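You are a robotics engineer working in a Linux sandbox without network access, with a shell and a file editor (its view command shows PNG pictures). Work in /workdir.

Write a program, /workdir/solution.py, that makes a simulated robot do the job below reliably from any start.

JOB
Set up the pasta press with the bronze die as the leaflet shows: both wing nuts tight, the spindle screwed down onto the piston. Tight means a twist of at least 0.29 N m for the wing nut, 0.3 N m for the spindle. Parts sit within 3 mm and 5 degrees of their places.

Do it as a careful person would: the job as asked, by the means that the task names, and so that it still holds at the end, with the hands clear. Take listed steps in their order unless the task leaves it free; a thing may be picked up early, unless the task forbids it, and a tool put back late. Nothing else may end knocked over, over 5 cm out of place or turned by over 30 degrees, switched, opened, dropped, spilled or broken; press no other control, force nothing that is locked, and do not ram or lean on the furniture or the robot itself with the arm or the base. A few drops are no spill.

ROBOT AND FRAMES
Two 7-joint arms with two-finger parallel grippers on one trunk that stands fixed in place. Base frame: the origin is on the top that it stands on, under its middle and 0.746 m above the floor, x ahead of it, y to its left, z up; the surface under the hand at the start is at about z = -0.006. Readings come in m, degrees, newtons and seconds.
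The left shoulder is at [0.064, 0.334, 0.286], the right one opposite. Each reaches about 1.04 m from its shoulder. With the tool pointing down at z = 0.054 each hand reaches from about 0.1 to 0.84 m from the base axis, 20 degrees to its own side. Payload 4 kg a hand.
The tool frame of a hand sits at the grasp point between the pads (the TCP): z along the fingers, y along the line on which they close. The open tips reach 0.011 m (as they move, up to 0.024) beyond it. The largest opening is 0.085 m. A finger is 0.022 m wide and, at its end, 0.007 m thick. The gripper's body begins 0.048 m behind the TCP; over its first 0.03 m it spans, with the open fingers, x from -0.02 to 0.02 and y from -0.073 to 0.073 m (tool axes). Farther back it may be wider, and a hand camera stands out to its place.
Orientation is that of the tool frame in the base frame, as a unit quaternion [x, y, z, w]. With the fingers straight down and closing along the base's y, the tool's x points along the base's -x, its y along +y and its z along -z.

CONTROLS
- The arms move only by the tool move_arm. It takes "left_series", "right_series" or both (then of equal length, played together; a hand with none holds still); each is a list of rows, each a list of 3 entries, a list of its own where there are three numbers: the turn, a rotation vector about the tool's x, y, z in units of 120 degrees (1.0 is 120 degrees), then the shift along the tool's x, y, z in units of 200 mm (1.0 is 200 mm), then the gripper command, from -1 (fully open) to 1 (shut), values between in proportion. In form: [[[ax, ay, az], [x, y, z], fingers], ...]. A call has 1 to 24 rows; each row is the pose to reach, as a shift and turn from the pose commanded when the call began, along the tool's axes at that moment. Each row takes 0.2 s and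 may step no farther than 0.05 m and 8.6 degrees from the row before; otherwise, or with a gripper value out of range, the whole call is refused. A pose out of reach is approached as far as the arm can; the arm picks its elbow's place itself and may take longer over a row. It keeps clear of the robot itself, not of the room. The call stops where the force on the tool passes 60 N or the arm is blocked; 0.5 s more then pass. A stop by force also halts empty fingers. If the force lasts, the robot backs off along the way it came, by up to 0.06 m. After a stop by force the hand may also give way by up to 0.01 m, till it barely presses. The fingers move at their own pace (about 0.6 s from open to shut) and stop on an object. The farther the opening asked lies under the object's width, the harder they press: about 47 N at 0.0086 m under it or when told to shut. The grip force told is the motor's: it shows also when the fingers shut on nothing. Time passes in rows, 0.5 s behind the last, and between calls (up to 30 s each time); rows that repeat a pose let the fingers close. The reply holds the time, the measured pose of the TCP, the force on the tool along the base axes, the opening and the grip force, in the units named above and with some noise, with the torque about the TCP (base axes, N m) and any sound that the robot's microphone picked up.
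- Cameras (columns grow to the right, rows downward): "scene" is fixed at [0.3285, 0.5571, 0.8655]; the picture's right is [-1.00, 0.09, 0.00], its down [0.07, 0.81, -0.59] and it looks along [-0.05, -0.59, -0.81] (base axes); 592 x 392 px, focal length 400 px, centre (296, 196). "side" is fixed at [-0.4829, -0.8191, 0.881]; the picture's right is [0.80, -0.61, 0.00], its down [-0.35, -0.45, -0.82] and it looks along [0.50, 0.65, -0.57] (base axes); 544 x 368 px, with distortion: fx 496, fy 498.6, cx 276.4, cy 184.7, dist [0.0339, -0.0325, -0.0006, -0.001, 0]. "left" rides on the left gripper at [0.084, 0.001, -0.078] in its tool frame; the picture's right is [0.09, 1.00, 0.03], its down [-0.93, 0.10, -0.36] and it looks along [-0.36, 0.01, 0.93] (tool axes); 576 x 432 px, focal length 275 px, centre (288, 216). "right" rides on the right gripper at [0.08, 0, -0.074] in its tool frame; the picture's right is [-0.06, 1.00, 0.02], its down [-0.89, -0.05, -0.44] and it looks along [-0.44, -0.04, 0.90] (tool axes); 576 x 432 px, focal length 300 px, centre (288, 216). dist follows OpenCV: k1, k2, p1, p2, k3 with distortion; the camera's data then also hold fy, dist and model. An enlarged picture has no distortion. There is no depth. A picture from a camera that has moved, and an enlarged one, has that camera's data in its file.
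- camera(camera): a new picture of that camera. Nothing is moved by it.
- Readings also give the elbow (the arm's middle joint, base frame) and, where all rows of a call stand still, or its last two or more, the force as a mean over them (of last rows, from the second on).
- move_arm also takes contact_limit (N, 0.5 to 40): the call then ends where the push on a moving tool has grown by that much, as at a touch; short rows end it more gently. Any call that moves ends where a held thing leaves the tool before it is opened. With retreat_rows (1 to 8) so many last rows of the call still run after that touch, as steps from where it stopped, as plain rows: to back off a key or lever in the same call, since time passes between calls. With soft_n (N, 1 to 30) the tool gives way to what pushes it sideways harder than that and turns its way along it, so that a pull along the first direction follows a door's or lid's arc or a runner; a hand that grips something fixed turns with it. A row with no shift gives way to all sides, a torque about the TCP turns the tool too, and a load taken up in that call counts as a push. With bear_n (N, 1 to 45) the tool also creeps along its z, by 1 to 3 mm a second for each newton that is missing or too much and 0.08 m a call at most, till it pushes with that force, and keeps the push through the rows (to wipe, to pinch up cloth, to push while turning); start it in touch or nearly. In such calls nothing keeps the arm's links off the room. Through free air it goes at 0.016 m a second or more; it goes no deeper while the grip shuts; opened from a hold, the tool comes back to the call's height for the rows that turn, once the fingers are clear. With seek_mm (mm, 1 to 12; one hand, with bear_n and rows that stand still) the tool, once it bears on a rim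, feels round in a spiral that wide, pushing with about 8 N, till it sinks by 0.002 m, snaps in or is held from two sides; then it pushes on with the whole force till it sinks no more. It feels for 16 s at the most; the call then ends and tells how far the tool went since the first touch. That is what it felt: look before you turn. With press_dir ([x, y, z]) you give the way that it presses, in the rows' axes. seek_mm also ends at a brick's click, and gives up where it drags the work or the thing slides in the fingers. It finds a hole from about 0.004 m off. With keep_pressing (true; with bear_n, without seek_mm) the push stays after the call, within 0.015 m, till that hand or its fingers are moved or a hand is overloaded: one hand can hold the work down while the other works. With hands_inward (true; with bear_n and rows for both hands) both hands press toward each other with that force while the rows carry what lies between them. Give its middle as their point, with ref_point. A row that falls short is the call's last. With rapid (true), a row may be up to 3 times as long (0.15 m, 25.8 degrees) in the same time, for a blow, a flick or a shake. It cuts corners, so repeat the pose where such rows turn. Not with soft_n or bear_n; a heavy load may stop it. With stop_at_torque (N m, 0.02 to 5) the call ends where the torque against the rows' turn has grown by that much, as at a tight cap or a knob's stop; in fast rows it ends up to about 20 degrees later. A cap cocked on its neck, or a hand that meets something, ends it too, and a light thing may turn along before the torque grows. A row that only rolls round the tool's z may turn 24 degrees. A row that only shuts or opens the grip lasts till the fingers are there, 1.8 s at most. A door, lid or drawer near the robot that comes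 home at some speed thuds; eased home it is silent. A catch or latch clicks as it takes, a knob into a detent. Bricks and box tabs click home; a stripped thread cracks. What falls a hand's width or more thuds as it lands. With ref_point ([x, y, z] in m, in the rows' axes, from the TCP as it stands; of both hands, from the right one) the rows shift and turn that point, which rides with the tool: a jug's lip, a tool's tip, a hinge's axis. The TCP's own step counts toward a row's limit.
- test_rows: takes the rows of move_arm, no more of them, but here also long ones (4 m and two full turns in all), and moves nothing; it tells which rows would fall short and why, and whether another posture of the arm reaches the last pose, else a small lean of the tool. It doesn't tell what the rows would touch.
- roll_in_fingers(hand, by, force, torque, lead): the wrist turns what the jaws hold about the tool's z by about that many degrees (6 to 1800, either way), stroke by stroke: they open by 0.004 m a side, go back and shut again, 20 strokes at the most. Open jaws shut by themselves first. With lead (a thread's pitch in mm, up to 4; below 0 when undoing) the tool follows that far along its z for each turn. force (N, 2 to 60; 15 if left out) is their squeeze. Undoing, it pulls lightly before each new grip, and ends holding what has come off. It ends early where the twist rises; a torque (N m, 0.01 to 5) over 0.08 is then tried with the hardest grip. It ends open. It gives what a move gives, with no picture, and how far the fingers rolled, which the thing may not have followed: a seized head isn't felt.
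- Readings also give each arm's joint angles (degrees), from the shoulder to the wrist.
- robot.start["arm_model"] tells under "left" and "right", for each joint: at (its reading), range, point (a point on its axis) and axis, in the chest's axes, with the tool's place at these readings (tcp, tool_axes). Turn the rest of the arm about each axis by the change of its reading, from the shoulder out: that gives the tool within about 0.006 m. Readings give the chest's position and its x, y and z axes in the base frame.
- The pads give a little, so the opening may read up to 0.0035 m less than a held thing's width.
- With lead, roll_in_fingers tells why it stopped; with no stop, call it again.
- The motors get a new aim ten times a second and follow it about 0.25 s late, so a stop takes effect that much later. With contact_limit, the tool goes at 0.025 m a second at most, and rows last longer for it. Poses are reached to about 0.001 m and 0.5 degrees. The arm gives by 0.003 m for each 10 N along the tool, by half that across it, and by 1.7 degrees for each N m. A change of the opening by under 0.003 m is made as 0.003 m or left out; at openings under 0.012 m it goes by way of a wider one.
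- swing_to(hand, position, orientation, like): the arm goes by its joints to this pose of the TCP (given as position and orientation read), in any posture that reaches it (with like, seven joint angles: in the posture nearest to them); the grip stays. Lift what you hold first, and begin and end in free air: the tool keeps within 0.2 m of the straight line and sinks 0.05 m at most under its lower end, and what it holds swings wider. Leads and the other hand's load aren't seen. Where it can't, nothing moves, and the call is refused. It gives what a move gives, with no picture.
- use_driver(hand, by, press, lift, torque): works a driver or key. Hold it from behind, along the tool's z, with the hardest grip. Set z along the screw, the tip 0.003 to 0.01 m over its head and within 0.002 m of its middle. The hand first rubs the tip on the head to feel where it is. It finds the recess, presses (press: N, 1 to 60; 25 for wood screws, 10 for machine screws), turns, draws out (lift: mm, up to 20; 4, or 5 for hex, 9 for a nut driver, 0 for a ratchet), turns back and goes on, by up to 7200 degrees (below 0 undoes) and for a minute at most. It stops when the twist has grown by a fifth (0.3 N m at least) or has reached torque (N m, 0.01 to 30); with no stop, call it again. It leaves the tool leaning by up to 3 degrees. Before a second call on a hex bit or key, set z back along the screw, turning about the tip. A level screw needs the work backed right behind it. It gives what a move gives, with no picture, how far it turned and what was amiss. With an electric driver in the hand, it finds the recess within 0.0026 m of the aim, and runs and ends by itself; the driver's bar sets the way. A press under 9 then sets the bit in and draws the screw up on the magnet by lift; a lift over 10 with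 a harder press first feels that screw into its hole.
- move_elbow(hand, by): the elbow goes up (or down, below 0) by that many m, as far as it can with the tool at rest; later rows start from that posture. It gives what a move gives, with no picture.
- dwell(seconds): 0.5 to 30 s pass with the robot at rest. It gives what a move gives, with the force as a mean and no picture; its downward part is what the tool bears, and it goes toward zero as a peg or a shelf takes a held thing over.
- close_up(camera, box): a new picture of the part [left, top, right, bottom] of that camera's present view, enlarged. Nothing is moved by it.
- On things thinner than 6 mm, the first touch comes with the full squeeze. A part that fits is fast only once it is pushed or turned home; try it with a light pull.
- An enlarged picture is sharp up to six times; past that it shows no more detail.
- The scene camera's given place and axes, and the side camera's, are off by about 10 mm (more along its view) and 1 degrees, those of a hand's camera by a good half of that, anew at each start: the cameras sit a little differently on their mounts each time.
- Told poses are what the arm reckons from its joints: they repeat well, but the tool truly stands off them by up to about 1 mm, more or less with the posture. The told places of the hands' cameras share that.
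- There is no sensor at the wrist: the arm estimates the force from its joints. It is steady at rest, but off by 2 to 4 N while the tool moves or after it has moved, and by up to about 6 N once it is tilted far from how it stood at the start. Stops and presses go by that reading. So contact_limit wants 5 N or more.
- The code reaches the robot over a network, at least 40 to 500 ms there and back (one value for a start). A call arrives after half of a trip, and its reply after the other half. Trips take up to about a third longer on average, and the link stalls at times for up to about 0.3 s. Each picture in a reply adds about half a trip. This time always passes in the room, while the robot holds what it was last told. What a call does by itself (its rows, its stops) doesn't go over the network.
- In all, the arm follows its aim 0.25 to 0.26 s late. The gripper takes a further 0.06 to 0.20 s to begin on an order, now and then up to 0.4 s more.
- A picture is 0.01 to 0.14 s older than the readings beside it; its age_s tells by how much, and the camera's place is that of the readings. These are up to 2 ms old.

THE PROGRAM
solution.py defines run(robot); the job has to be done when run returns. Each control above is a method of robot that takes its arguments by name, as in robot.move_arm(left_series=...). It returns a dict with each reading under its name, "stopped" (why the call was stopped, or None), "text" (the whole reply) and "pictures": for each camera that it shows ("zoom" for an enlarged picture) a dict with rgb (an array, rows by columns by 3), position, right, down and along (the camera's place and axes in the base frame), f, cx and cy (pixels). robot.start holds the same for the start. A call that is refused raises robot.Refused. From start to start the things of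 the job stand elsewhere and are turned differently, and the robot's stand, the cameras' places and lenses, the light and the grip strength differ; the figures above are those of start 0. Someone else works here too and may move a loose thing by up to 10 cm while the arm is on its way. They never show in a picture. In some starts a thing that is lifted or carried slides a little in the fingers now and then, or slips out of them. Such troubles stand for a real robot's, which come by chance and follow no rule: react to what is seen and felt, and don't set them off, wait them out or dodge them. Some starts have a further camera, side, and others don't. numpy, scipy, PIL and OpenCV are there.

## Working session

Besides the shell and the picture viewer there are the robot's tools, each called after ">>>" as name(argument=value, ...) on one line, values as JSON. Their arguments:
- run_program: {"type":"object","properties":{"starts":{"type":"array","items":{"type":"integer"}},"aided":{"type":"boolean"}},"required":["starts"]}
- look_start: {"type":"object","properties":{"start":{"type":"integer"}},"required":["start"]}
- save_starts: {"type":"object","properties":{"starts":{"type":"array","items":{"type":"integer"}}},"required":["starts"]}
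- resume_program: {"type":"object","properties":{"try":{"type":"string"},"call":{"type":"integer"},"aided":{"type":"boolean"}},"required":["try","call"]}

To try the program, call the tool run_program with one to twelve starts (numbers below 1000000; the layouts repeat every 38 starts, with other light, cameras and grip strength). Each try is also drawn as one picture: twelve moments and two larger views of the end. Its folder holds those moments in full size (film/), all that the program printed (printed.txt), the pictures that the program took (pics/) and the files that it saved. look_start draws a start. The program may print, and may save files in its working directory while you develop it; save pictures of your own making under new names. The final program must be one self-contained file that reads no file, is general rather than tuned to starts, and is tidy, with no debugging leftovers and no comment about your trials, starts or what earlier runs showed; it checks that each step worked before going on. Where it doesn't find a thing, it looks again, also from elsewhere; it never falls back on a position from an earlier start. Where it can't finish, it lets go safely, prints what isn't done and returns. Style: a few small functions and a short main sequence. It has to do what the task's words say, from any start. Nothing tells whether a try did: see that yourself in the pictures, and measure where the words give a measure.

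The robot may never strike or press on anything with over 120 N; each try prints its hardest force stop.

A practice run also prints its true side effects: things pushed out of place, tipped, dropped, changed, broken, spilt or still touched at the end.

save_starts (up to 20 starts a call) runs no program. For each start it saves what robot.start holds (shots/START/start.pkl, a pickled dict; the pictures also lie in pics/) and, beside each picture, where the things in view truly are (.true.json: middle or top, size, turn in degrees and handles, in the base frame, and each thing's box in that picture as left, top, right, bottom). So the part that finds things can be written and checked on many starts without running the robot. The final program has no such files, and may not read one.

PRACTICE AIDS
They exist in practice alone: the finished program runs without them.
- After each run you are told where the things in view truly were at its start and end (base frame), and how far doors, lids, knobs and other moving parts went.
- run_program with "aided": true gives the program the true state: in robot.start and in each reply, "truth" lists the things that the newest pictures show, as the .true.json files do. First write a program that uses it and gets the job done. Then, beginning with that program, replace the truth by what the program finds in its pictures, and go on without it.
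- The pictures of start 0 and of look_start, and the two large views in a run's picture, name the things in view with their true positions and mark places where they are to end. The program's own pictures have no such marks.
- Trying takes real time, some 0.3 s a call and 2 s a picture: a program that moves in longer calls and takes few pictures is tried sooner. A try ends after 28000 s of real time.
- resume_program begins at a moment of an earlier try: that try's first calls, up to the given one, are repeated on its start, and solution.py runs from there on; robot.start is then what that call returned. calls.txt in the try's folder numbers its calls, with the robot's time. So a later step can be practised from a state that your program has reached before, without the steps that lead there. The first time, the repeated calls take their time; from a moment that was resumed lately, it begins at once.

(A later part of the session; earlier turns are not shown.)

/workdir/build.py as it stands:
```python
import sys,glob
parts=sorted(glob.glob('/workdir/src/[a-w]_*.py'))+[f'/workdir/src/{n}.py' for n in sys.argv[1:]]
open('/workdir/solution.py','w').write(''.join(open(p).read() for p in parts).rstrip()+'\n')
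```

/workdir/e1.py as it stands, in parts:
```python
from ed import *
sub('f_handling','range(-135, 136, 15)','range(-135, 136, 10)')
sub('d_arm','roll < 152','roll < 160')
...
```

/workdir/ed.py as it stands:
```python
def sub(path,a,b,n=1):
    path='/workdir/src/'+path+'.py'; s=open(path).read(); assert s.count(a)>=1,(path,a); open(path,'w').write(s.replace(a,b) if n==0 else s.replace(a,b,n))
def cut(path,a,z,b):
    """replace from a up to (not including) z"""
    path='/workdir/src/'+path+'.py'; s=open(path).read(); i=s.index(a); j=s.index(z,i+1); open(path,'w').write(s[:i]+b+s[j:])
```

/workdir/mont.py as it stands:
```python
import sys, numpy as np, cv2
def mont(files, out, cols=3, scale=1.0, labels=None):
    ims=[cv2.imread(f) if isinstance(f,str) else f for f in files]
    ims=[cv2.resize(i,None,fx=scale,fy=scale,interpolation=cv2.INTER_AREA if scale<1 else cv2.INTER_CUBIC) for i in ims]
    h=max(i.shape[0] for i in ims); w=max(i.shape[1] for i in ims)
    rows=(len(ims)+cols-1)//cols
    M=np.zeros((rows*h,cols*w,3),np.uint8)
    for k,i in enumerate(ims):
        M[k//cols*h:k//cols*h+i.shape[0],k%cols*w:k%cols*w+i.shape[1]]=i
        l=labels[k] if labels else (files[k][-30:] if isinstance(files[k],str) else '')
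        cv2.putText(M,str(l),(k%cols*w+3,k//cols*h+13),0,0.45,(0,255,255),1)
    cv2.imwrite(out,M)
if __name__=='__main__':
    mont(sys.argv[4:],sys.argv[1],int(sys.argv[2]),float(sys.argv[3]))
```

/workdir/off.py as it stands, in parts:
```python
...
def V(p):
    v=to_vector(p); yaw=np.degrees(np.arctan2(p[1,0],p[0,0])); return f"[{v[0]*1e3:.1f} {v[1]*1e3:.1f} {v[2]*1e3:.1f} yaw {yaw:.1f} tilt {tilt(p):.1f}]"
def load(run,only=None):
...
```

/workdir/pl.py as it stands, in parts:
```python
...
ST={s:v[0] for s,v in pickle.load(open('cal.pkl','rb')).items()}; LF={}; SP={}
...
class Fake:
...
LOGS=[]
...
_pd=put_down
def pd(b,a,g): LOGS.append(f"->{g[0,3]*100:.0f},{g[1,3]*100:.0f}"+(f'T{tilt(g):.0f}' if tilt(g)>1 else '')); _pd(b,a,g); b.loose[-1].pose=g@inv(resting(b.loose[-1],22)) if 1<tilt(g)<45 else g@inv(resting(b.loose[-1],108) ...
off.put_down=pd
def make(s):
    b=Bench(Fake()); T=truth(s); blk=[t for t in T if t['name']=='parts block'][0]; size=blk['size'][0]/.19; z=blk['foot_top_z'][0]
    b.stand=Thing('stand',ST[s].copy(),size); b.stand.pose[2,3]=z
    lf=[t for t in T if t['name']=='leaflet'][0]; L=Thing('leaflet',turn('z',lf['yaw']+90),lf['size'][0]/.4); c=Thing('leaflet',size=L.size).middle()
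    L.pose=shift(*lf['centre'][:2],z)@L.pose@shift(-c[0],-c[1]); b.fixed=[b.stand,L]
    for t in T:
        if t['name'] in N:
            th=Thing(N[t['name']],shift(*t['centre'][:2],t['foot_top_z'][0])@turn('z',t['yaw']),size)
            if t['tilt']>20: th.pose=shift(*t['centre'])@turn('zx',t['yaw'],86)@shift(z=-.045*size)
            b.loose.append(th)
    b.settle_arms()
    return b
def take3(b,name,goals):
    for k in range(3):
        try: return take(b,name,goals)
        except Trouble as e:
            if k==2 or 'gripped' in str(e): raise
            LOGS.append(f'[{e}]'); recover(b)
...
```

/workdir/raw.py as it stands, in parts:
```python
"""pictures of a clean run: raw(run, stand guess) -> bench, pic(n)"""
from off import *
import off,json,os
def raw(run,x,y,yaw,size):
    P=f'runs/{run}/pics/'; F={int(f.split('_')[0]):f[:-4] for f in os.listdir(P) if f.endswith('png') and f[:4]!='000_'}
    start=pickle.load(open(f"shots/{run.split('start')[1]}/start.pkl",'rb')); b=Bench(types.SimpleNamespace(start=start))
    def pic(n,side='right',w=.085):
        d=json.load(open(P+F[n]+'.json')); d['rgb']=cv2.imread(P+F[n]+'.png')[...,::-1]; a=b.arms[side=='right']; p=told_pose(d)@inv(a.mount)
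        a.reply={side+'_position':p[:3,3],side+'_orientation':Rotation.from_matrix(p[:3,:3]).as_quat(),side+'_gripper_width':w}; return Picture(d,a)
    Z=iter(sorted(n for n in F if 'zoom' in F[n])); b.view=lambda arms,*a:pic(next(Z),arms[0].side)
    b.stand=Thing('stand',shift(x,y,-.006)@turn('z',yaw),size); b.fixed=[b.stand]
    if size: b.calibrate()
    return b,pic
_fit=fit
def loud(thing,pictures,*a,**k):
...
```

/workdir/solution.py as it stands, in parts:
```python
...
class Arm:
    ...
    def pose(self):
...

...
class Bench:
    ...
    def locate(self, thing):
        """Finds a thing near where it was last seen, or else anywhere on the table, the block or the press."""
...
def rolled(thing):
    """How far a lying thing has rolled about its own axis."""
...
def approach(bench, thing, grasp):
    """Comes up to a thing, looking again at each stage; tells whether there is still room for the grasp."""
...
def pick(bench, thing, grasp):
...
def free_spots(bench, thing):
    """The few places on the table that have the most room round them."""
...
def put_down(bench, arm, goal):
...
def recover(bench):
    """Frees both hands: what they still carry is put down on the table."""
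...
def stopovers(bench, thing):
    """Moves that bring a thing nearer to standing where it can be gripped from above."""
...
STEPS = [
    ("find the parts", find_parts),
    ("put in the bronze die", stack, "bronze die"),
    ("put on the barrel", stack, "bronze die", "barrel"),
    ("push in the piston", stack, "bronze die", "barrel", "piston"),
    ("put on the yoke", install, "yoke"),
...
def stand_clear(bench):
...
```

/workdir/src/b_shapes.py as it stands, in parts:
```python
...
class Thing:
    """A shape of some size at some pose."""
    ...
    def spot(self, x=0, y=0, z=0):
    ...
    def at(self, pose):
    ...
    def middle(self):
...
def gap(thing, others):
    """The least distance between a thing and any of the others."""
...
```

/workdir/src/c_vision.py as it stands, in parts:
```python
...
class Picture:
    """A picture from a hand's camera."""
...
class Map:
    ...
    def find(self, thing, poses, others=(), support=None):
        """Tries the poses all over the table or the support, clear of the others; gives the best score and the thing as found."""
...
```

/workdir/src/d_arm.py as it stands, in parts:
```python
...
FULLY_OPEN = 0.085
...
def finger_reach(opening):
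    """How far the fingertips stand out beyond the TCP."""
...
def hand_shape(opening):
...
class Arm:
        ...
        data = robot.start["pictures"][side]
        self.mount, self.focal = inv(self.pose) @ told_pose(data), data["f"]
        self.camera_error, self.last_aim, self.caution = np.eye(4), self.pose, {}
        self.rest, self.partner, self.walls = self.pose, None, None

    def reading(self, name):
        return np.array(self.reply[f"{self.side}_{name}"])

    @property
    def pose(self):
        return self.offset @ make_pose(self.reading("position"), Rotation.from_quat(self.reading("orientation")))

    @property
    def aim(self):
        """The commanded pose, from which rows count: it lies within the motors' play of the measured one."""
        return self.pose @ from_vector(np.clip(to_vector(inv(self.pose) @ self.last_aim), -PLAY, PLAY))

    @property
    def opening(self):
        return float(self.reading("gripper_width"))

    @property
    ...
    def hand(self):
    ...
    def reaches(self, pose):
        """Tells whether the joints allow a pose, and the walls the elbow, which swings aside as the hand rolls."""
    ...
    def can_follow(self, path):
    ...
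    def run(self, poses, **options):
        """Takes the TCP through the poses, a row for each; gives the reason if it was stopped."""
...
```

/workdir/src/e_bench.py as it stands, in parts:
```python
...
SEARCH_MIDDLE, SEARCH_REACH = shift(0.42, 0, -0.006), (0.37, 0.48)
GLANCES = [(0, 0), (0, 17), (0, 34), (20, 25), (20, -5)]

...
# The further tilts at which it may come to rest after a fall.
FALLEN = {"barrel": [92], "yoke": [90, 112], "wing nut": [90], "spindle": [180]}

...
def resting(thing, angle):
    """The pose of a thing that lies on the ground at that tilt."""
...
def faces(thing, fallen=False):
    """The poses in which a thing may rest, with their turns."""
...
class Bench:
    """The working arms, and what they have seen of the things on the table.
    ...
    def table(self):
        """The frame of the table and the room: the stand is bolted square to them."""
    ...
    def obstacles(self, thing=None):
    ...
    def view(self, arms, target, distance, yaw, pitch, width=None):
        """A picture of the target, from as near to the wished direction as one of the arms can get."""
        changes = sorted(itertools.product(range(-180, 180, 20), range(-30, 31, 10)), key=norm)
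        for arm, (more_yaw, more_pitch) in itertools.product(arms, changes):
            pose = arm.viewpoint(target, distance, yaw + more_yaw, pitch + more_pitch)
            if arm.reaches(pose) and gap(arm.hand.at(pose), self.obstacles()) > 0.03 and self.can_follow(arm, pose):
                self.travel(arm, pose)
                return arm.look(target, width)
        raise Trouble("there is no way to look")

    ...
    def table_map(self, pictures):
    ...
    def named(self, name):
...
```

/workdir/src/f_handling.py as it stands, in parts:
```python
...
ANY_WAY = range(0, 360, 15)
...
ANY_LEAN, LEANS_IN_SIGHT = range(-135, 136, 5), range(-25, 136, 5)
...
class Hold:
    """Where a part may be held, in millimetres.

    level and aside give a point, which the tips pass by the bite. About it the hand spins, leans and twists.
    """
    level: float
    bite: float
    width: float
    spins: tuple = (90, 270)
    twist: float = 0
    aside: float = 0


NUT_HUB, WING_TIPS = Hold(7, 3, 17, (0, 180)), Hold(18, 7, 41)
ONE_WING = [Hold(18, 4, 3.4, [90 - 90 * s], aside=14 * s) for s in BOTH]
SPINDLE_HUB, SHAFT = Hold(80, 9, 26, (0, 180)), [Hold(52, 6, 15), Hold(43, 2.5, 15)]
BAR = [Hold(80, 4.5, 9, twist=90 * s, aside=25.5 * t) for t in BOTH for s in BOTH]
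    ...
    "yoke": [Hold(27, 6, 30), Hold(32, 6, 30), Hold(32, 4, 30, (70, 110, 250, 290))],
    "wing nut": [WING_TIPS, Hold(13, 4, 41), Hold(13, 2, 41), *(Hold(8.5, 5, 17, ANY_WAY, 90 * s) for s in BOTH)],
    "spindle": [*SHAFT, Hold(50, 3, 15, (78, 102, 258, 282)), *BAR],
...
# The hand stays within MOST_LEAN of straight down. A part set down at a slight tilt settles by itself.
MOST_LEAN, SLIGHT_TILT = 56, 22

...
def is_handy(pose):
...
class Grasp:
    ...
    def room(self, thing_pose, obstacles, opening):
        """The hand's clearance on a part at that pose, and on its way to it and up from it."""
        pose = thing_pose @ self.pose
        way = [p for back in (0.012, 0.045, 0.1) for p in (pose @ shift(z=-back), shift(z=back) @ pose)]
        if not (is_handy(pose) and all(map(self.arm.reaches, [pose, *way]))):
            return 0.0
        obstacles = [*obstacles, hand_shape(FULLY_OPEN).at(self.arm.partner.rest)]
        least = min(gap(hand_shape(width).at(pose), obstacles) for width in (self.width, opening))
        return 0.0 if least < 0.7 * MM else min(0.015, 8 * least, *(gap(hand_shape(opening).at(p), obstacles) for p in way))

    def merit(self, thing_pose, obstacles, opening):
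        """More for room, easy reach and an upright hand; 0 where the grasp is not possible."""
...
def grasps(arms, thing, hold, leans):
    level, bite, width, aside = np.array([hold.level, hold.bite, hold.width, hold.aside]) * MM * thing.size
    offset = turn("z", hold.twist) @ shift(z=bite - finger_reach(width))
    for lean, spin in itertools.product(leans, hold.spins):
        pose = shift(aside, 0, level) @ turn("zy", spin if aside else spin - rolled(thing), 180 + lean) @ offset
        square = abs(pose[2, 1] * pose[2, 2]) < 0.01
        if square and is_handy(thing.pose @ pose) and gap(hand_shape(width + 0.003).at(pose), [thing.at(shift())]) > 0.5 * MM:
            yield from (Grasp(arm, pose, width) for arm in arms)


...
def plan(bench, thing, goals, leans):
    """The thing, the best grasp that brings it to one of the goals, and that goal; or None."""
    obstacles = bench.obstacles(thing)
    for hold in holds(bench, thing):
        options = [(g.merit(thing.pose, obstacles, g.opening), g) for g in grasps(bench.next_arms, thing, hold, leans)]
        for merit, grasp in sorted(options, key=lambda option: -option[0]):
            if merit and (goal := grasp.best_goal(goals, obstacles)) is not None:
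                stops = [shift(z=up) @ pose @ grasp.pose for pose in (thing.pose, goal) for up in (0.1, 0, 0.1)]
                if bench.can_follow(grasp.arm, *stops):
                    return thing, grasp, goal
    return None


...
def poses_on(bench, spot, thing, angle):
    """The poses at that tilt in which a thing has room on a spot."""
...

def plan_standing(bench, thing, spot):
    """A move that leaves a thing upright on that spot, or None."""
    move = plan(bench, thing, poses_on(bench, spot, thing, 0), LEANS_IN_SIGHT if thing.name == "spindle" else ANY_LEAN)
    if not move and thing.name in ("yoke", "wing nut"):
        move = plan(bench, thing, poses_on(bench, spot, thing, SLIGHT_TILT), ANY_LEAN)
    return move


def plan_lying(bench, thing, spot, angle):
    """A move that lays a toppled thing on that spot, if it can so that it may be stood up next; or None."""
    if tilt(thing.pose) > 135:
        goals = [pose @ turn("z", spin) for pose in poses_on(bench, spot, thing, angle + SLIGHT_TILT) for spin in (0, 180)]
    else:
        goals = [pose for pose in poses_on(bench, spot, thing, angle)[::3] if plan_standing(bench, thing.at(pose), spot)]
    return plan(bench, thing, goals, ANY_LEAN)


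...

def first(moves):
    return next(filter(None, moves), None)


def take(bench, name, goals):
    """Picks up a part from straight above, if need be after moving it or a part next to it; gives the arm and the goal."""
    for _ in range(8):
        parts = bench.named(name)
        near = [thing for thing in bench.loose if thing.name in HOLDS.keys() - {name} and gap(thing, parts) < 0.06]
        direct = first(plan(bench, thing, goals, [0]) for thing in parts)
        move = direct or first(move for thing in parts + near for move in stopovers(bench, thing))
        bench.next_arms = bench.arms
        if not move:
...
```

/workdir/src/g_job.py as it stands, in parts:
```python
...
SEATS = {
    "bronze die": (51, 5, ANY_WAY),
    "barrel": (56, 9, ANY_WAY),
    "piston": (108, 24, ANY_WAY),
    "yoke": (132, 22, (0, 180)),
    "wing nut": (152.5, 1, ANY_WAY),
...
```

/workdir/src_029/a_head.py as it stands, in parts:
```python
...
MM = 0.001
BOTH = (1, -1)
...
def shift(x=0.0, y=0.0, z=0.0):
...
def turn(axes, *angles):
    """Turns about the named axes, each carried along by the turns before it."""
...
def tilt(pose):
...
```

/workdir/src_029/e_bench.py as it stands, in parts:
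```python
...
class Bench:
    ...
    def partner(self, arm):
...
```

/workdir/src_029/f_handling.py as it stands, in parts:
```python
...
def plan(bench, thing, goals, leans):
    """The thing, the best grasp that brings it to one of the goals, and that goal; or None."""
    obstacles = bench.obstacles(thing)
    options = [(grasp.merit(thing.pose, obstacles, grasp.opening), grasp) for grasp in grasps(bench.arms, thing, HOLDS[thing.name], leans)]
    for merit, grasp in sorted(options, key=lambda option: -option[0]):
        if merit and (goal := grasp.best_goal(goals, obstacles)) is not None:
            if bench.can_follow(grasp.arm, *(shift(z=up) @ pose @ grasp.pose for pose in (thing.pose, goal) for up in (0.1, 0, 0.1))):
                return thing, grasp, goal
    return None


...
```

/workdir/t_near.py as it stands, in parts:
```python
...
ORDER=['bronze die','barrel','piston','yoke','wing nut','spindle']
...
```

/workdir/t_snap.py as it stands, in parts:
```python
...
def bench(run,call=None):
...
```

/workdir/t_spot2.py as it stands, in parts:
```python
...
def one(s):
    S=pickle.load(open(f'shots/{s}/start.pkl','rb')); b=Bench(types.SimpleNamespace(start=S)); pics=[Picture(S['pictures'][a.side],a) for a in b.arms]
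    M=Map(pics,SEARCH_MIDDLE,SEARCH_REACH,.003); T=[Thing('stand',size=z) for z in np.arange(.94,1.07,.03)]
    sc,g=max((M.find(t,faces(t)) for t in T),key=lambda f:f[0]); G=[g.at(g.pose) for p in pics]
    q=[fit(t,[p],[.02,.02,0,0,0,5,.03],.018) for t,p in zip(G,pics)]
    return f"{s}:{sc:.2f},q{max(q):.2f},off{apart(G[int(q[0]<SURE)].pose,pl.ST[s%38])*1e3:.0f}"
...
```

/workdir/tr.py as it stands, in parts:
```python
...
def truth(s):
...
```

```bash
cd /workdir && export OMP_NUM_THREADS=1 && python3 - <<'E'
from ed import *
sub('d_arm','''    @property
    def carried(self):''','''    @property
    def resting_hand(self):
        return hand_shape(FULLY_OPEN).at(self.rest)

    @property
    def carried(self):''')
sub('f_handling','hand_shape(FULLY_OPEN).at(self.arm.partner.rest)','self.arm.partner.resting_hand')
sub('e_bench','''            if arm.reaches(pose) and gap(arm.hand.at(pose), self.obstacles()) > 0.03 and self.can_follow(arm, pose):''','''            obstacles = [*self.obstacles(), arm.partner.resting_hand]
            if arm.reaches(pose) and gap(arm.hand.at(pose), obstacles) > 0.03 and self.can_follow(arm, pose):''')
E
python3 t_room.py | grep -c FAIL; python3 - <<'E'
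from raw import *
import pl
for s in (33,34,35,109,110):
    S=pickle.load(open(f'shots/{s}/start.pkl','rb')); b=Bench(types.SimpleNamespace(start=S)); P=[Picture(S['pictures'][a.side],a) for a in b.arms]
    b.stand=Thing('stand',pl.ST[s%38],[t for t in truth(s) if t['name']=='yoke'][0]['size'][0]/.136); M=b.table_map(P); t=Thing('block',size=b.stand.size); sc,g=M.find(t,faces(t),[b.stand]); print(s,sc,V(g.pose),g.size)
for t in truth(35): print(t)
E
python3 mont.py v/m.png 2 1.3 shots/35/pics/000_scene.png shots/35/pics/000_right.png
```

```text
0
33 0.7593704201079845 [813.0 -98.5 -6.0 yaw 154.0 tilt 0.0] 1.0
34 0.6986181552593524 [763.0 16.1 -6.0 yaw -179.5 tilt 0.0] 0.9705882352941176
35 0.43278907674592215 [449.7 -225.5 -6.0 yaw 88.3 tilt 0.0] 0.926470588235294
109 0.5796708693871131 [793.8 -115.2 -6.0 yaw 154.0 tilt 0.0] 1.0
110 0.6842847237220178 [767.4 19.7 -6.0 yaw -175.5 tilt 0.0] 0.9705882352941176
{'name': 'almond biscuit bag', 'centre': [0.563, -0.932, 0.085], 'size': [0.104, 0.065, 0.189], 'yaw': -100.0, 'tilt': 0, 'foot_top_z': [-0.01, 0.179]}
{'name': 'bronze die', 'centre': [0.148, -0.242, -0.003], 'size': [0.046, 0.046, 0.013], 'yaw': 155.0, 'tilt': 0, 'foot_top_z': [-0.01, 0.003]}
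{'name': 'flour bag', 'centre': [0.548, -0.638, 0.095], 'corners': [[0.514, -0.585, -0.009], [0.527, -0.697, -0.009], [0.575, -0.691, -0.009], [0.564, -0.58, 0.074]], 'top_z': 0.201}
{'name': 'flour bag', 'centre': [0.601, -0.499, 0.095], 'corners': [[0.563, -0.449, -0.009], [0.586, -0.559, -0.009], [0.634, -0.549, -0.009], [0.612, -0.439, 0.074]], 'top_z': 0.201, 'box': [0, 173, 57, 248]}
{'name': 'leaflet', 'centre': [0.54, -0.096, 0.129], 'size': [0.44, 0.202, 0.278], 'yaw': -95.0, 'tilt': 0, 'foot_top_z': [-0.01, 0.268], 'box': [0, 80, 508, 363]}
{'name': 'loaded barrel', 'centre': [0.341, 0.006, 0.025], 'size': [0.056, 0.056, 0.071], 'yaw': 79.0, 'tilt': 0, 'foot_top_z': [-0.01, 0.061], 'box': [336, 0, 396, 42]}
{'name': 'piston', 'centre': [0.162, 0.173, 0.007], 'size': [0.043, 0.043, 0.033], 'yaw': -93.0, 'tilt': 0, 'foot_top_z': [-0.01, 0.024]}
{'name': 'spindle', 'centre': [0.123, -0.05, 0.0], 'size': [0.091, 0.024, 0.084], 'yaw': 50.0, 'tilt': 86, 'foot_top_z': [-0.022, 0.022]}
{'name': 'wing nut', 'centre': [0.202, -0.428, 0.032], 'size': [0.039, 0.016, 0.021], 'yaw': -173.0, 'tilt': 0, 'foot_top_z': [0.022, 0.043]}
{'name': 'wing nut', 'centre': [0.227, -0.377, 0.032], 'size': [0.039, 0.016, 0.021], 'yaw': 57.0, 'tilt': 0, 'foot_top_z': [0.022, 0.043]}
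{'name': 'yoke', 'centre': [0.347, -0.146, 0.004], 'size': [0.126, 0.041, 0.028], 'yaw': -141.0, 'tilt': 0, 'foot_top_z': [-0.01, 0.018], 'box': [201, 0, 277, 71]}
```

View /workdir/v/m.png

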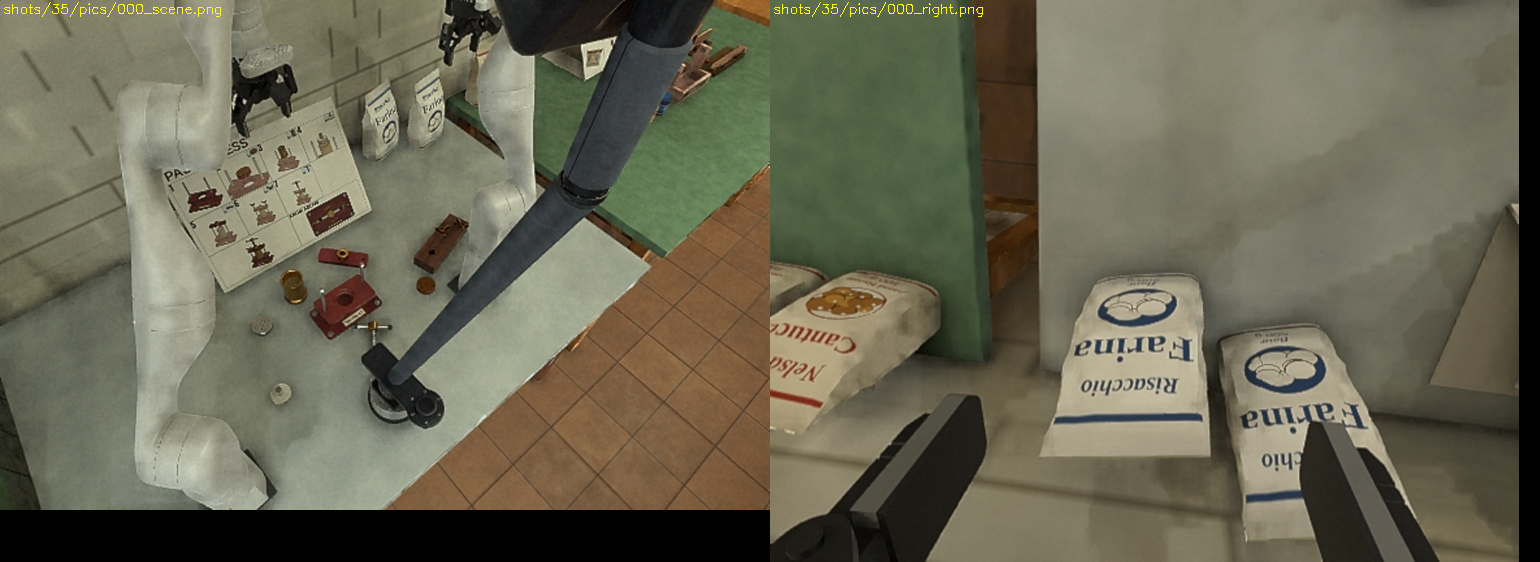

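```bash
cd /workdir && export OMP_NUM_THREADS=1 && sed -i 's/(20, 25), (20, -5)\]/(20, 25), (20, 0)]/' src/e_bench.py && python3 - <<'E'
s=open('/workdir/pl.py').read()
s=s.replace("    b=Bench(Fake()); T=truth(s); blk","""    b=Bench(Fake()); T=truth(s)
    if s in(33,34,35):
        x,y,a,k={33:(.797,-.108,154,1.),34:(.765,.018,182,.97),35:(.235,-.355,55,.926)}[s]; z0=T[1 if s==35 else 0]['foot_top_z'][0]
        T.append(dict(name='parts block',centre=[x,y,0],size=[.19*k],yaw=a,tilt=0,foot_top_z=[z0]))
    blk""")
open('/workdir/pl.py','w').write(s)
E
time timeout 550 python3 pl.py 0,1,2,3,50,51,52 33 34
```

```text
0/33 42s br:r0 | ba:r0 | pi:r0 | yo:r0w44 | wi:r20w41 ->47,-27 r0w41 | wi:r30w41 ->49,-27 r0w41 | sp:r1 ->41,-28T86 r31 ->48,-28 r0
0/34 34s br:r0 | ba:r0 | pi:r0 | yo:(fly 23 stand unreach 1) r5w43 ->48,-27 r0w43 | wi:r15w40 ->48,-27 r0w40 | wi:r25w3 ->49,-28 r0w40 | sp:r9 ->49,-34T86 (fly 23 wing nut unreach 3) r31 ->49,-28 r0
1/33 36s br:r0 | ba:r0 | pi:r0 | yo:r0w44 | wi:r25w41 ->47,-27 r0w41 | wi:FAIL@920,-98 t be gripped | sp:r4 ->42,-27T86 r31 ->49,-27 r0
1/34 30s br:r0 | ba:r0 | pi:r0 | yo:r15w29 ->48,-27 r0w43 | wi:r15w40 ->48,-27 r0w40 | wi:FAIL@903,50 t be gripped | sp:r1 ->54,-33T86 r31 ->49,-28 r0
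2/33 48s br:r0 | ba:r0 | pi:r15 ->13,15 r0 | yo:r0w44 | wi:r30w41 ->47,-27 r0w41 | wi:r20w41 ->49,-27 r0w41 | sp:r1 ->41,-28T86 r31 ->48,-28 r0
2/34 26s br:r0 | ba:r0 | pi:r0 | yo:r0w43 | wi:r0w40 (fly 18 stand unreach 4) | wi:r35w3 ->49,-28 r0w40 | sp:r1 ->54,-33T86 r31 ->49,-28 r0
3/33 35s br:r0 | ba:r0 | pi:r0 | yo:r0w44 | wi:r25w41 ->47,-27 r0w41 | wi:r5w41 ->49,-27 r0w41 | sp:r4 ->48,-35T86 r31 ->48,-28 r0
3/34 34s br:r0 | ba:r0 | pi:r0 | yo:r0w43 | wi:r15w40 ->48,-27 (fly 25 table unreach 2) r0w40 | wi:r35w3 ->49,-28 r0w40 | sp:r1 ->54,-33T86 r31 ->49,-28 r0
50/33 54s br:r0 | ba:r5 ->18,7 r0 | pi:r0 | yo:r0w44 | wi:r20w41 ->47,-27 r0w41 | wi:r20w3 ->49,-27 r0w41 | sp:r1 ->53,-33T86 r31 ->48,-28 r0
50/34 31s br:r0 | ba:r0 | pi:r0 | yo:r0w43 (fly 25 stand unreach 3) | wi:r30w40 ->48,-27 r0w40 | wi:r40w40 ->49,-28 r0w40 | sp:r9 ->49,-34T86 (fly 23 wing nut unreach 3) r31 ->49,-28 r0
51/33 36s br:r0 | ba:r0 | pi:r0 | yo:r0w44 | wi:r15w3 ->47,-27 r0w41 | wi:r20w3 ->49,-27 r0w41 | sp:r1 ->41,-28T86 r31 ->48,-28 r0
51/34 33s br:r0 | ba:r0 | pi:r0 | yo:(fly 36 stand unreach 1) r0w43 (fly 25 stand unreach 4) | wi:r15w40 ->48,-27 r0w40 | wi:r25w3 ->49,-28 r0w40 | sp:r1 ->43,-28T86 r31 ->49,-28 r0
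52/33 43s br:r0 | ba:r0 | pi:r0 | yo:r0w44 | wi:r20w41 ->47,-27 r0w41 | wi:r20w3 ->49,-27 r0w41 | sp:r1 ->41,-28T86 r31 ->48,-28 r0
52/34 38s br:r0 | ba:r0 | pi:r0 | yo:r0w43 (fly 25 stand unreach 1) | wi:r20w40 ->48,-27 r0w40 | wi:r25w3 ->49,-28 r0w40 | sp:r1 ->43,-28T86 r31 ->49,-28 r0
real	4m22.786s
user	8m37.740s
sys	0m0.135s
```

```bash
cd /workdir && cat t35.py t_pad.py t_near.py t_near2.py t_faces.py
```

```text
from raw import *
b,pic=raw('071_start35',.23,-.0585,86,.93); print(V(b.stand.pose),b.stand.size); s=b.stand.size; z=b.stand.pose[2,3]
b.loose=[Thing('block',shift(.208,-.36,z)@turn('z',-78),s)]
FALLEN["wing nut"]=[90,121]
for ns,mid,reach in [((399,403),(.41,-.25),.17),((669,674),(.41,-.25),.17),((731,735),(.34,-.244),.12)]:
    near=Map([pic(n) for n in ns],shift(*mid,z),(reach,reach),reach/110); th=Thing('wing nut',size=s); print(ns)
    for sc,f in sorted(b.guesses(near,th,[]),key=lambda f:-f[0])[:4]:
        print(f'{sc:.2f}',V(f.pose)); off.fit=_f=sys.modules['raw']._fit; th.pose=f.pose; off.SEEN=0; q=b.refit(th,near.pictures,0,.003,.001); print('    ->',round(q,2),V(th.pose),round(rolled(th)))
"""least pad overlap (mm^2, within 1 mm of first touch) over all holds and leans"""
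from off import *
def overlap(th,g):
    tip=finger_reach(g.width); X,Z=np.meshgrid(np.arange(-10.75,11,.5)*MM,tip-np.arange(.25,38,.5)*MM)
    return min((th.at(shift()).distance(apply(g.pose,np.dstack([X,0*X+s*(g.width/2-MM),Z]).reshape(-1,3)))<0).sum()/4 for s in BOTH)
for name in HOLDS:
    for ang in resting_tilts(Thing(name)):
        th=Thing(name); th.pose=resting(th,ang)
        for h in (TOPPLED_HOLDS if ang>45 else HOLDS)[name]:
            o=[(overlap(th,g),l) for l in ANY_LEAN for g in grasps([None],th,replace(h,spins=list(h.spins)[::6] if len(h.spins)>6 else h.spins),[l])]
            print(name,ang,h.level,h.bite,h.width,h.aside,h.twist,len(o),o and (min(o),max(o)))
"""t_near.py NAME N: share of resting places near the stand or block from which a first move exists"""
from pl import *
import pl
ORDER=['bronze die','barrel','piston','yoke','wing nut','spindle']
def setup(name,seed):
    rng=np.random.default_rng(seed); s=int(rng.choice(sorted(ST))); pl.B=b=make(s)
    for n in ORDER[:ORDER.index(name)]:
        for k,t in enumerate(b.named(n)): b.loose.remove(t); t.pose=b.stand.spot(56*(n=='wing nut')*(1-2*k),0,SEATS[n][0]); b.built.append(t)
    th=b.named(name)[0]
    for t in b.named(name)[1:]: b.loose.remove(t)
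    ang=rng.choice([a for a in resting_tilts(th) if a<135 and (a or name!='spindle')])
    while True:
        n=th.at(b.table@shift(*rng.uniform(-.35,.35,2))@turn('z',rng.uniform(0,360))@resting(th,ang))
        g,who=min((gap(n,[o]),o.name) for o in b.obstacles(th)[1:])
        if 0<g<.03 and who in('stand','block'): th.pose=n.pose; return b,th,ang,g,who,s
def one(a):
    name,seed=a; b,th,ang,g,who,s=setup(name,seed); t0=time.time(); ob=b.obstacles(th)
    can=next(((h,x) for h in holds(b,th) for x in grasps(b.arms,th,h,ANY_LEAN) if x.merit(th.pose,ob,x.opening)),None)
    return seed,s,ang,who,round(g*1e3),(apply(inv(b.table),th.middle())[:2]*1e3).round(),can and can[0].width
if __name__=='__main__':
    for name in sys.argv[2:]:
        R=Pool(2).map(one,[(name,k) for k in range(int(sys.argv[1]))],1)
        for key in sorted({r[2:4] for r in R}):
            A=[r for r in R if r[2:4]==key]; print(name,*key,f"{sum(bool(r[-1]) for r in A)}/{len(A)}",'fail:',' '.join(f"{r[0]}:g{r[4]}" for r in A if not r[-1]),flush=True)
"""whole take() from near places: t_near2.py NAME FROM TO"""
from t_near import *
import pl
def two(a):
    b,th,ang,g,who,s=setup(*a); LOGS.clear(); t0=time.time()
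    level,dip,spins=SEATS[a[0]]; goals=[b.stand.spot(56*(a[0]=='wing nut'),0,level)@turn('z',x) for x in spins]
    try: take3(b,a[0],goals)
    except Trouble as e: LOGS.append(f'FAIL {e}')
    return f"{a[1]} L{s} T{ang} {who} g{g*1e3:.0f} {time.time()-t0:.0f}s "+' '.join(LOGS)
if __name__=='__main__':
    for r in Pool(2).imap(two,[(sys.argv[1],k) for k in range(int(sys.argv[2]),int(sys.argv[3]))]): print(r,flush=True)
from off import *
for name in HOLDS:
    t=Thing(name); P=t.points(); lo,hi=P.min(0)-.007,P.max(0)+.007; R=np.random.default_rng(0).uniform(lo,hi,(300000,3)); R=R[t.distance(R)<0]; com=R.mean(0)
    if name=='spindle': P=np.vstack([P,R])
    P=P[ConvexHull(P).vertices]-com; A,B=np.meshgrid(np.radians(np.arange(0,181,1.)),np.radians(np.arange(0,91,2.)),indexing='ij')
    U=np.dstack([np.sin(A)*np.sin(B),np.sin(A)*np.cos(B),np.cos(A)]); H=-(U@P.T).min(-1)*1e3
    from scipy.ndimage import minimum_filter
    M=(H<=minimum_filter(H,(9,7),mode='mirror')+1e-9); out={}
    for a,b in np.argwhere(M): out.setdefault(int(a),[]).append((2*int(b),round(float(H[a,b]),1)))
    print(name,(com*1e3).round(1),{a:v[:3] for a,v in out.items()})
```

```bash
cd /workdir && export OMP_NUM_THREADS=1 && cat src/x_nut.py && python3 - <<'E'
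from ed import *
sub('e_bench','"wing nut": [90]','"wing nut": [90, 121]')
sub('f_handling','''    level and aside give a point, which the tips pass by the bite. About it the hand spins, leans and twists.
''','''    level and aside give a point, which the tips pass by the bite, and which may lie off the pads' middle.
    About it the hand spins, leans and twists.
''')
sub('f_handling','''    aside: float = 0
''','''    aside: float = 0
    off_middle: float = 0
''')
sub('f_handling','''SPINDLE_HUB, SHAFT =''','''WINGS_BY_CORNERS = [Hold(15.5, 1.5, 41, off_middle=8 * s) for s in BOTH]
SPINDLE_HUB, SHAFT =''')
sub('f_handling','''    "wing nut": [WING_TIPS, Hold(13, 4, 41), Hold(13, 2, 41), *(Hold(8.5, 5, 17, ANY_WAY, 90 * s) for s in BOTH)],''','''    "wing nut": [WING_TIPS, Hold(13, 4, 41), Hold(13, 2, 41), *WINGS_BY_CORNERS,
                 *(Hold(8.5, 5, 17, ANY_WAY, 90 * s) for s in BOTH)],''')
sub('f_handling','''shift(z=bite - finger_reach(width))''','''shift(hold.off_middle * MM, 0, bite - finger_reach(width))''')
sub('f_handling','MOST_LEAN, SLIGHT_TILT = 56, 22','MOST_LEAN, SLIGHT_TILTS = 56, (22, 33)')
sub('f_handling','angle + SLIGHT_TILT)','angle + SLIGHT_TILTS[0])')
cut('f_handling','def plan_standing','def plan_lying','''def first(moves):
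    return next(filter(None, moves), None)


def plan_standing(bench, thing, spot):
    """A move that leaves a thing upright on that spot, or None."""
    angles = (0, *SLIGHT_TILTS) if thing.name in ("yoke", "wing nut") else [0]
    leans = LEANS_IN_SIGHT if thing.name == "spindle" else ANY_LEAN
    return first(plan(bench, thing, poses_on(bench, spot, thing, angle), leans) for angle in angles)


''')
sub('f_handling','''def first(moves):
    return next(filter(None, moves), None)


def take''','def take')
E
cat > t_121.py <<'E'
"""take() of a nut at tilt 121 from random places"""
from t_near import *
import pl
def two(seed):
    rng=np.random.default_rng(seed); s=int(rng.choice(sorted(ST))); pl.B=b=make(s)
    for n in ORDER[:4]:
        t,=b.named(n); b.loose.remove(t); t.pose=b.stand.spot(0,0,SEATS[n][0]); b.built.append(t)
    th,t=b.named('wing nut'); b.loose.remove(t)
    while True:
        th.pose=b.table@shift(rng.uniform(-.13,.17),rng.uniform(-.33,.25))@turn('z',rng.uniform(0,360))@resting(th,121)
        if (g:=gap(th,b.obstacles(th)[1:]))>.02: break
    LOGS.clear(); t0=time.time(); goals=[b.stand.spot(56,0,152.5)@turn('z',x) for x in ANY_WAY]
    try: take3(b,'wing nut',goals)
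    except Trouble as e: LOGS.append(f'FAIL {e}')
    return f"{seed} L{s} s{th.size:.2f} g{g*1e3:.0f} {time.time()-t0:.0f}s "+' '.join(LOGS)
if __name__=='__main__':
    for r in Pool(2).imap(two,range(int(sys.argv[1]),int(sys.argv[2]))): print(r,flush=True)
E
python3 t_pad.py | grep 'wing nut'; timeout 400 python3 t_121.py 0 12
```

```text
_holds=holds; FORCE=[]
def holds(bench,thing):
    return FORCE if FORCE and thing.name=='wing nut' else _holds(bench,thing)
def trial(bench):
    global FORCE
    if norm(np.array(SPY.start['pictures']['left']['position'])-[0.3739, 0.0758, 0.4468])<.002: return
    for label,FORCE,leans,ang in [('wing20',ONE_WING,[20,25],0),('wing45',ONE_WING,[45,50],0),('lay',[],range(-135,136,5),90),('ends',TOPPLED_HOLDS['wing nut'][-2:],ANY_LEAN,90),('ends-lean',[replace(h,spins=(60,75,105,120,240,255,285,300)) for h in TOPPLED_HOLDS['wing nut'][-2:]],ANY_LEAN,90)]:
        for k in range(2):
            try:
                recover(bench); thing=bench.named('wing nut')[-1]; bench.locate(thing); print('## at',V(thing.pose))
                move=first(plan(bench,thing,poses_on(bench,spot,thing,ang),leans) for spot in free_spots(bench,thing))
                if not move: print('## no plan',label); break
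                print('##',label,V(move[1].pose),'goal',V(move[2]))
                if approach(bench,*move[:2]):
                    pick(bench,*move[:2]); print('## opening',move[1].arm.opening,move[1].width); put_down(bench,move[1].arm,move[2]); break
            except Trouble as t: print('## Trouble:',label,str(t)[:120])
    FORCE=[]; recover(bench); bench.locate(bench.named('wing nut')[-1]); print('## at',V(bench.named('wing nut')[-1].pose))
    globals()['holds']=lambda bench,thing: ONE_WING if thing.name=='wing nut' and len(bench.built)==4 and tilt(thing.pose)<45 else _holds(bench,thing)
STEPS.insert(1,('trial',trial))
wing nut 0 18 7 41 0 0 46 ((np.float64(27.0), 0), (np.float64(31.25), 55))
wing nut 0 7 3 17 0 0 46 ((np.float64(62.75), -5), (np.float64(74.75), 55))
wing nut 0 18 4 3.4 14 0 13 ((np.float64(67.75), -5), (np.float64(89.25), 55))
wing nut 0 18 4 3.4 -14 0 13 ((np.float64(67.75), -5), (np.float64(89.25), 55))
wing nut 90 18 7 41 0 0 42 ((np.float64(27.0), -90), (np.float64(31.25), 130))
wing nut 90 13 4 41 0 0 42 ((np.float64(19.75), -135), (np.float64(31.0), 65))
wing nut 90 13 2 41 0 0 42 ((np.float64(10.75), -135), (np.float64(31.0), 65))
wing nut 90 15.5 1.5 41 0 0 42 ((np.float64(16.0), -135), (np.float64(29.25), 85))
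wing nut 90 15.5 1.5 41 0 0 42 ((np.float64(16.0), 135), (np.float64(29.25), -85))
wing nut 90 8.5 5 17 0 90 2 ((np.float64(3.0), -90), (np.float64(3.0), 90))
wing nut 90 8.5 5 17 0 -90 2 ((np.float64(3.0), -90), (np.float64(3.0), 90))
wing nut 121 18 7 41 0 0 30 ((np.float64(27.0), -90), (np.float64(31.25), 130))
wing nut 121 13 4 41 0 0 30 ((np.float64(19.75), -135), (np.float64(31.0), 65))
wing nut 121 13 2 41 0 0 30 ((np.float64(10.75), -135), (np.float64(31.0), 65))
wing nut 121 15.5 1.5 41 0 0 30 ((np.float64(16.0), -135), (np.float64(29.25), 85))
wing nut 121 15.5 1.5 41 0 0 30 ((np.float64(16.0), 135), (np.float64(29.25), -85))
wing nut 121 8.5 5 17 0 90 2 ((np.float64(3.0), -90), (np.float64(3.0), 90))
wing nut 121 8.5 5 17 0 -90 2 ((np.float64(3.0), -90), (np.float64(3.0), 90))
0 L32 s1.03 g73 7s r41w42 ->27,29T33 r11w42
1 L17 s1.01 g23 166s r1w41 ->28,26T90 r5w41 ->28,27T33 r11w41
2 L31 s1.01 g32 162s r1w41 ->15,14T90 r5w41 ->13,15T33 r11w41
```

```bash
cd /workdir && export OMP_NUM_THREADS=1 && python3 - <<'E'
from ed import *
sub('f_handling','''        options = [(g.merit(thing.pose, obstacles, g.opening), g) for g in grasps(bench.next_arms, thing, hold, leans)]
''','''        options = [(grasp.merit(thing.pose, obstacles, grasp.opening), grasp) for grasp in grasps(bench.next_arms, thing, hold, leans)
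                   if any(is_handy(goal @ grasp.pose) for goal in goals)]
'''.replace('grasp.merit(thing.pose, obstacles, grasp.opening), grasp) for grasp in','g.merit(thing.pose, obstacles, g.opening), g) for g in').replace('goal @ grasp.pose','goal @ g.pose'))
s=open('/workdir/pl.py').read().replace('resting(b.loose[-1],22)','resting(b.loose[-1],tilt(g))'); open('/workdir/pl.py','w').write(s)
E
timeout 300 python3 -c "
import cProfile,pstats,t_121
cProfile.run('print(t_121.two(1))','/tmp/p'); pstats.Stats('/tmp/p').sort_stats('cumtime').print_stats(22)" | cut -c1-130 | grep -v '^$'
```

```text
1 L17 s1.01 g23 52s r1w41 ->28,26T90 r5w41 ->28,27T33 r0w41
Wed Jan  6 08:08:32 2027    /tmp/p
         34546643 function calls (34451664 primitive calls) in 51.848 seconds
   Ordered by: cumulative time
   List reduced from 370 to 22 due to restriction <22>
   ncalls  tottime  percall  cumtime  percall filename:lineno(function)
        1    0.000    0.000   51.872   51.872 {built-in method builtins.exec}
        1    0.000    0.000   51.871   51.871 <string>:1(<module>)
        1    0.000    0.000   51.871   51.871 /workdir/t_121.py:4(two)
        1    0.000    0.000   51.531   51.531 /workdir/pl.py:48(take3)
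        1    0.000    0.000   51.530   51.530 <string>:1308(take)
     19/5    0.000    0.000   46.746    9.349 <string>:1280(first)
     22/8    0.000    0.000   46.746    5.843 {built-in method builtins.next}
        9    0.000    0.000   45.478    5.053 <string>:1314(<genexpr>)
        9    0.000    0.000   45.478    5.053 <string>:1300(stopovers)
       50    0.026    0.001   45.162    0.903 <string>:1132(plan)
       14    0.000    0.000   38.589    2.756 <string>:1284(plan_standing)
       50    0.001    0.000   38.588    0.772 <string>:1288(<genexpr>)
    14035    0.138    0.000   38.580    0.003 <string>:259(gap)
   116789    1.105    0.000   38.114    0.000 <string>:242(distance)
     4818    0.017    0.000   31.866    0.007 <string>:1096(merit)
     4818    0.067    0.000   31.786    0.007 <string>:1086(room)
   527760   13.591    0.000   29.177    0.000 <string>:107(distance)
        2    0.000    0.000   24.319   12.159 <string>:1305(<genexpr>)
        1    0.000    0.000   24.319   24.319 <string>:1291(plan_lying)
93456/41816    0.028    0.000   22.624    0.001 {built-in method builtins.min}
        8    0.000    0.000   18.130    2.266 <string>:1303(<genexpr>)
     3999    0.009    0.000   17.824    0.004 <string>:1093(<genexpr>)
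```

```bash
cd /workdir && export OMP_NUM_THREADS=1 && cat > src/x_121.py <<'E'

def trial(bench):
    if bench.stand.pose[0,3]>.4 or bench.stand.size<.945: return
    for label,ang in [('lay',90),('lay',121),('up',0),('lay',90),('lay',121),('lay',90),('lay',121),('up',0),('lay',90),('lay',121),('up',0)]:
        for k in range(2):
            try:
                recover(bench); thing=bench.named('wing nut')[-1]
                if k: bench.locate(thing)
                print('## at',V(thing.pose),round(rolled(thing)))
                move=first(plan(bench,thing,poses_on(bench,spot,thing,ang),ANY_LEAN) for spot in free_spots(bench,thing)) if ang else first(stopovers(bench,thing))
                if not move: print('## no plan',label); break
                print('##',label,V(move[1].pose),'hand',V(thing.pose@move[1].pose),'goal',V(move[2]))
                if approach(bench,*move[:2]):
                    pick(bench,*move[:2]); print('## opening',move[1].arm.opening,move[1].width); put_down(bench,move[1].arm,move[2]); break
                print('## no room')
            except Trouble as t: print('## Trouble:',label,str(t)[:120])
    recover(bench); print('## at',V(bench.named('wing nut')[-1].pose)); stand_clear(bench); raise RuntimeError('rig done')
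STEPS.insert(1,('trial',trial))
E
python3 -c "
from pl import *
print([(s,round(make(s).stand.size,3)) for s in (28,29,30,31,35,36,37)])"; timeout 300 python3 t_121.py 2 10; python3 build.py dev x_121; python3 -m py_compile solution.py
```

```text
[(28, 0.989), (29, 1.026), (30, 0.942), (31, 1.011), (35, 0.926), (36, 1.005), (37, 0.995)]
2 L31 s1.01 g32 51s r1w41 ->15,14T90 r5w41 ->13,15T33 r0w41
3 L30 s0.94 g48 78s r1w39 ->42,9T90 l15w39 ->25,-30T22 l0w39
4 L27 s0.97 g28 6s r56w40 ->28,29T22 r0w40
5 L25 s1.00 g52 45s l1w41 ->17,-13T90 l15w41 ->16,-14T22 l0w41
6 L16 s0.95 g58 51s l1w39 ->43,1T90 l15w39 ->43,-0T22 r0w39
7 L35 s0.93 g80 35s l1w38 ->30,19T90 r15w38 ->29,20T22 r0w38
8 L27 s0.97 g48 42s r1w40 ->28,28T90 (fly 39 yoke unreach 1) r5w40 ->28,29T33 r0w40
9 L16 s0.95 g52 40s l1w39 ->43,1T90 l15w39 ->43,-0T22 r0w39
```

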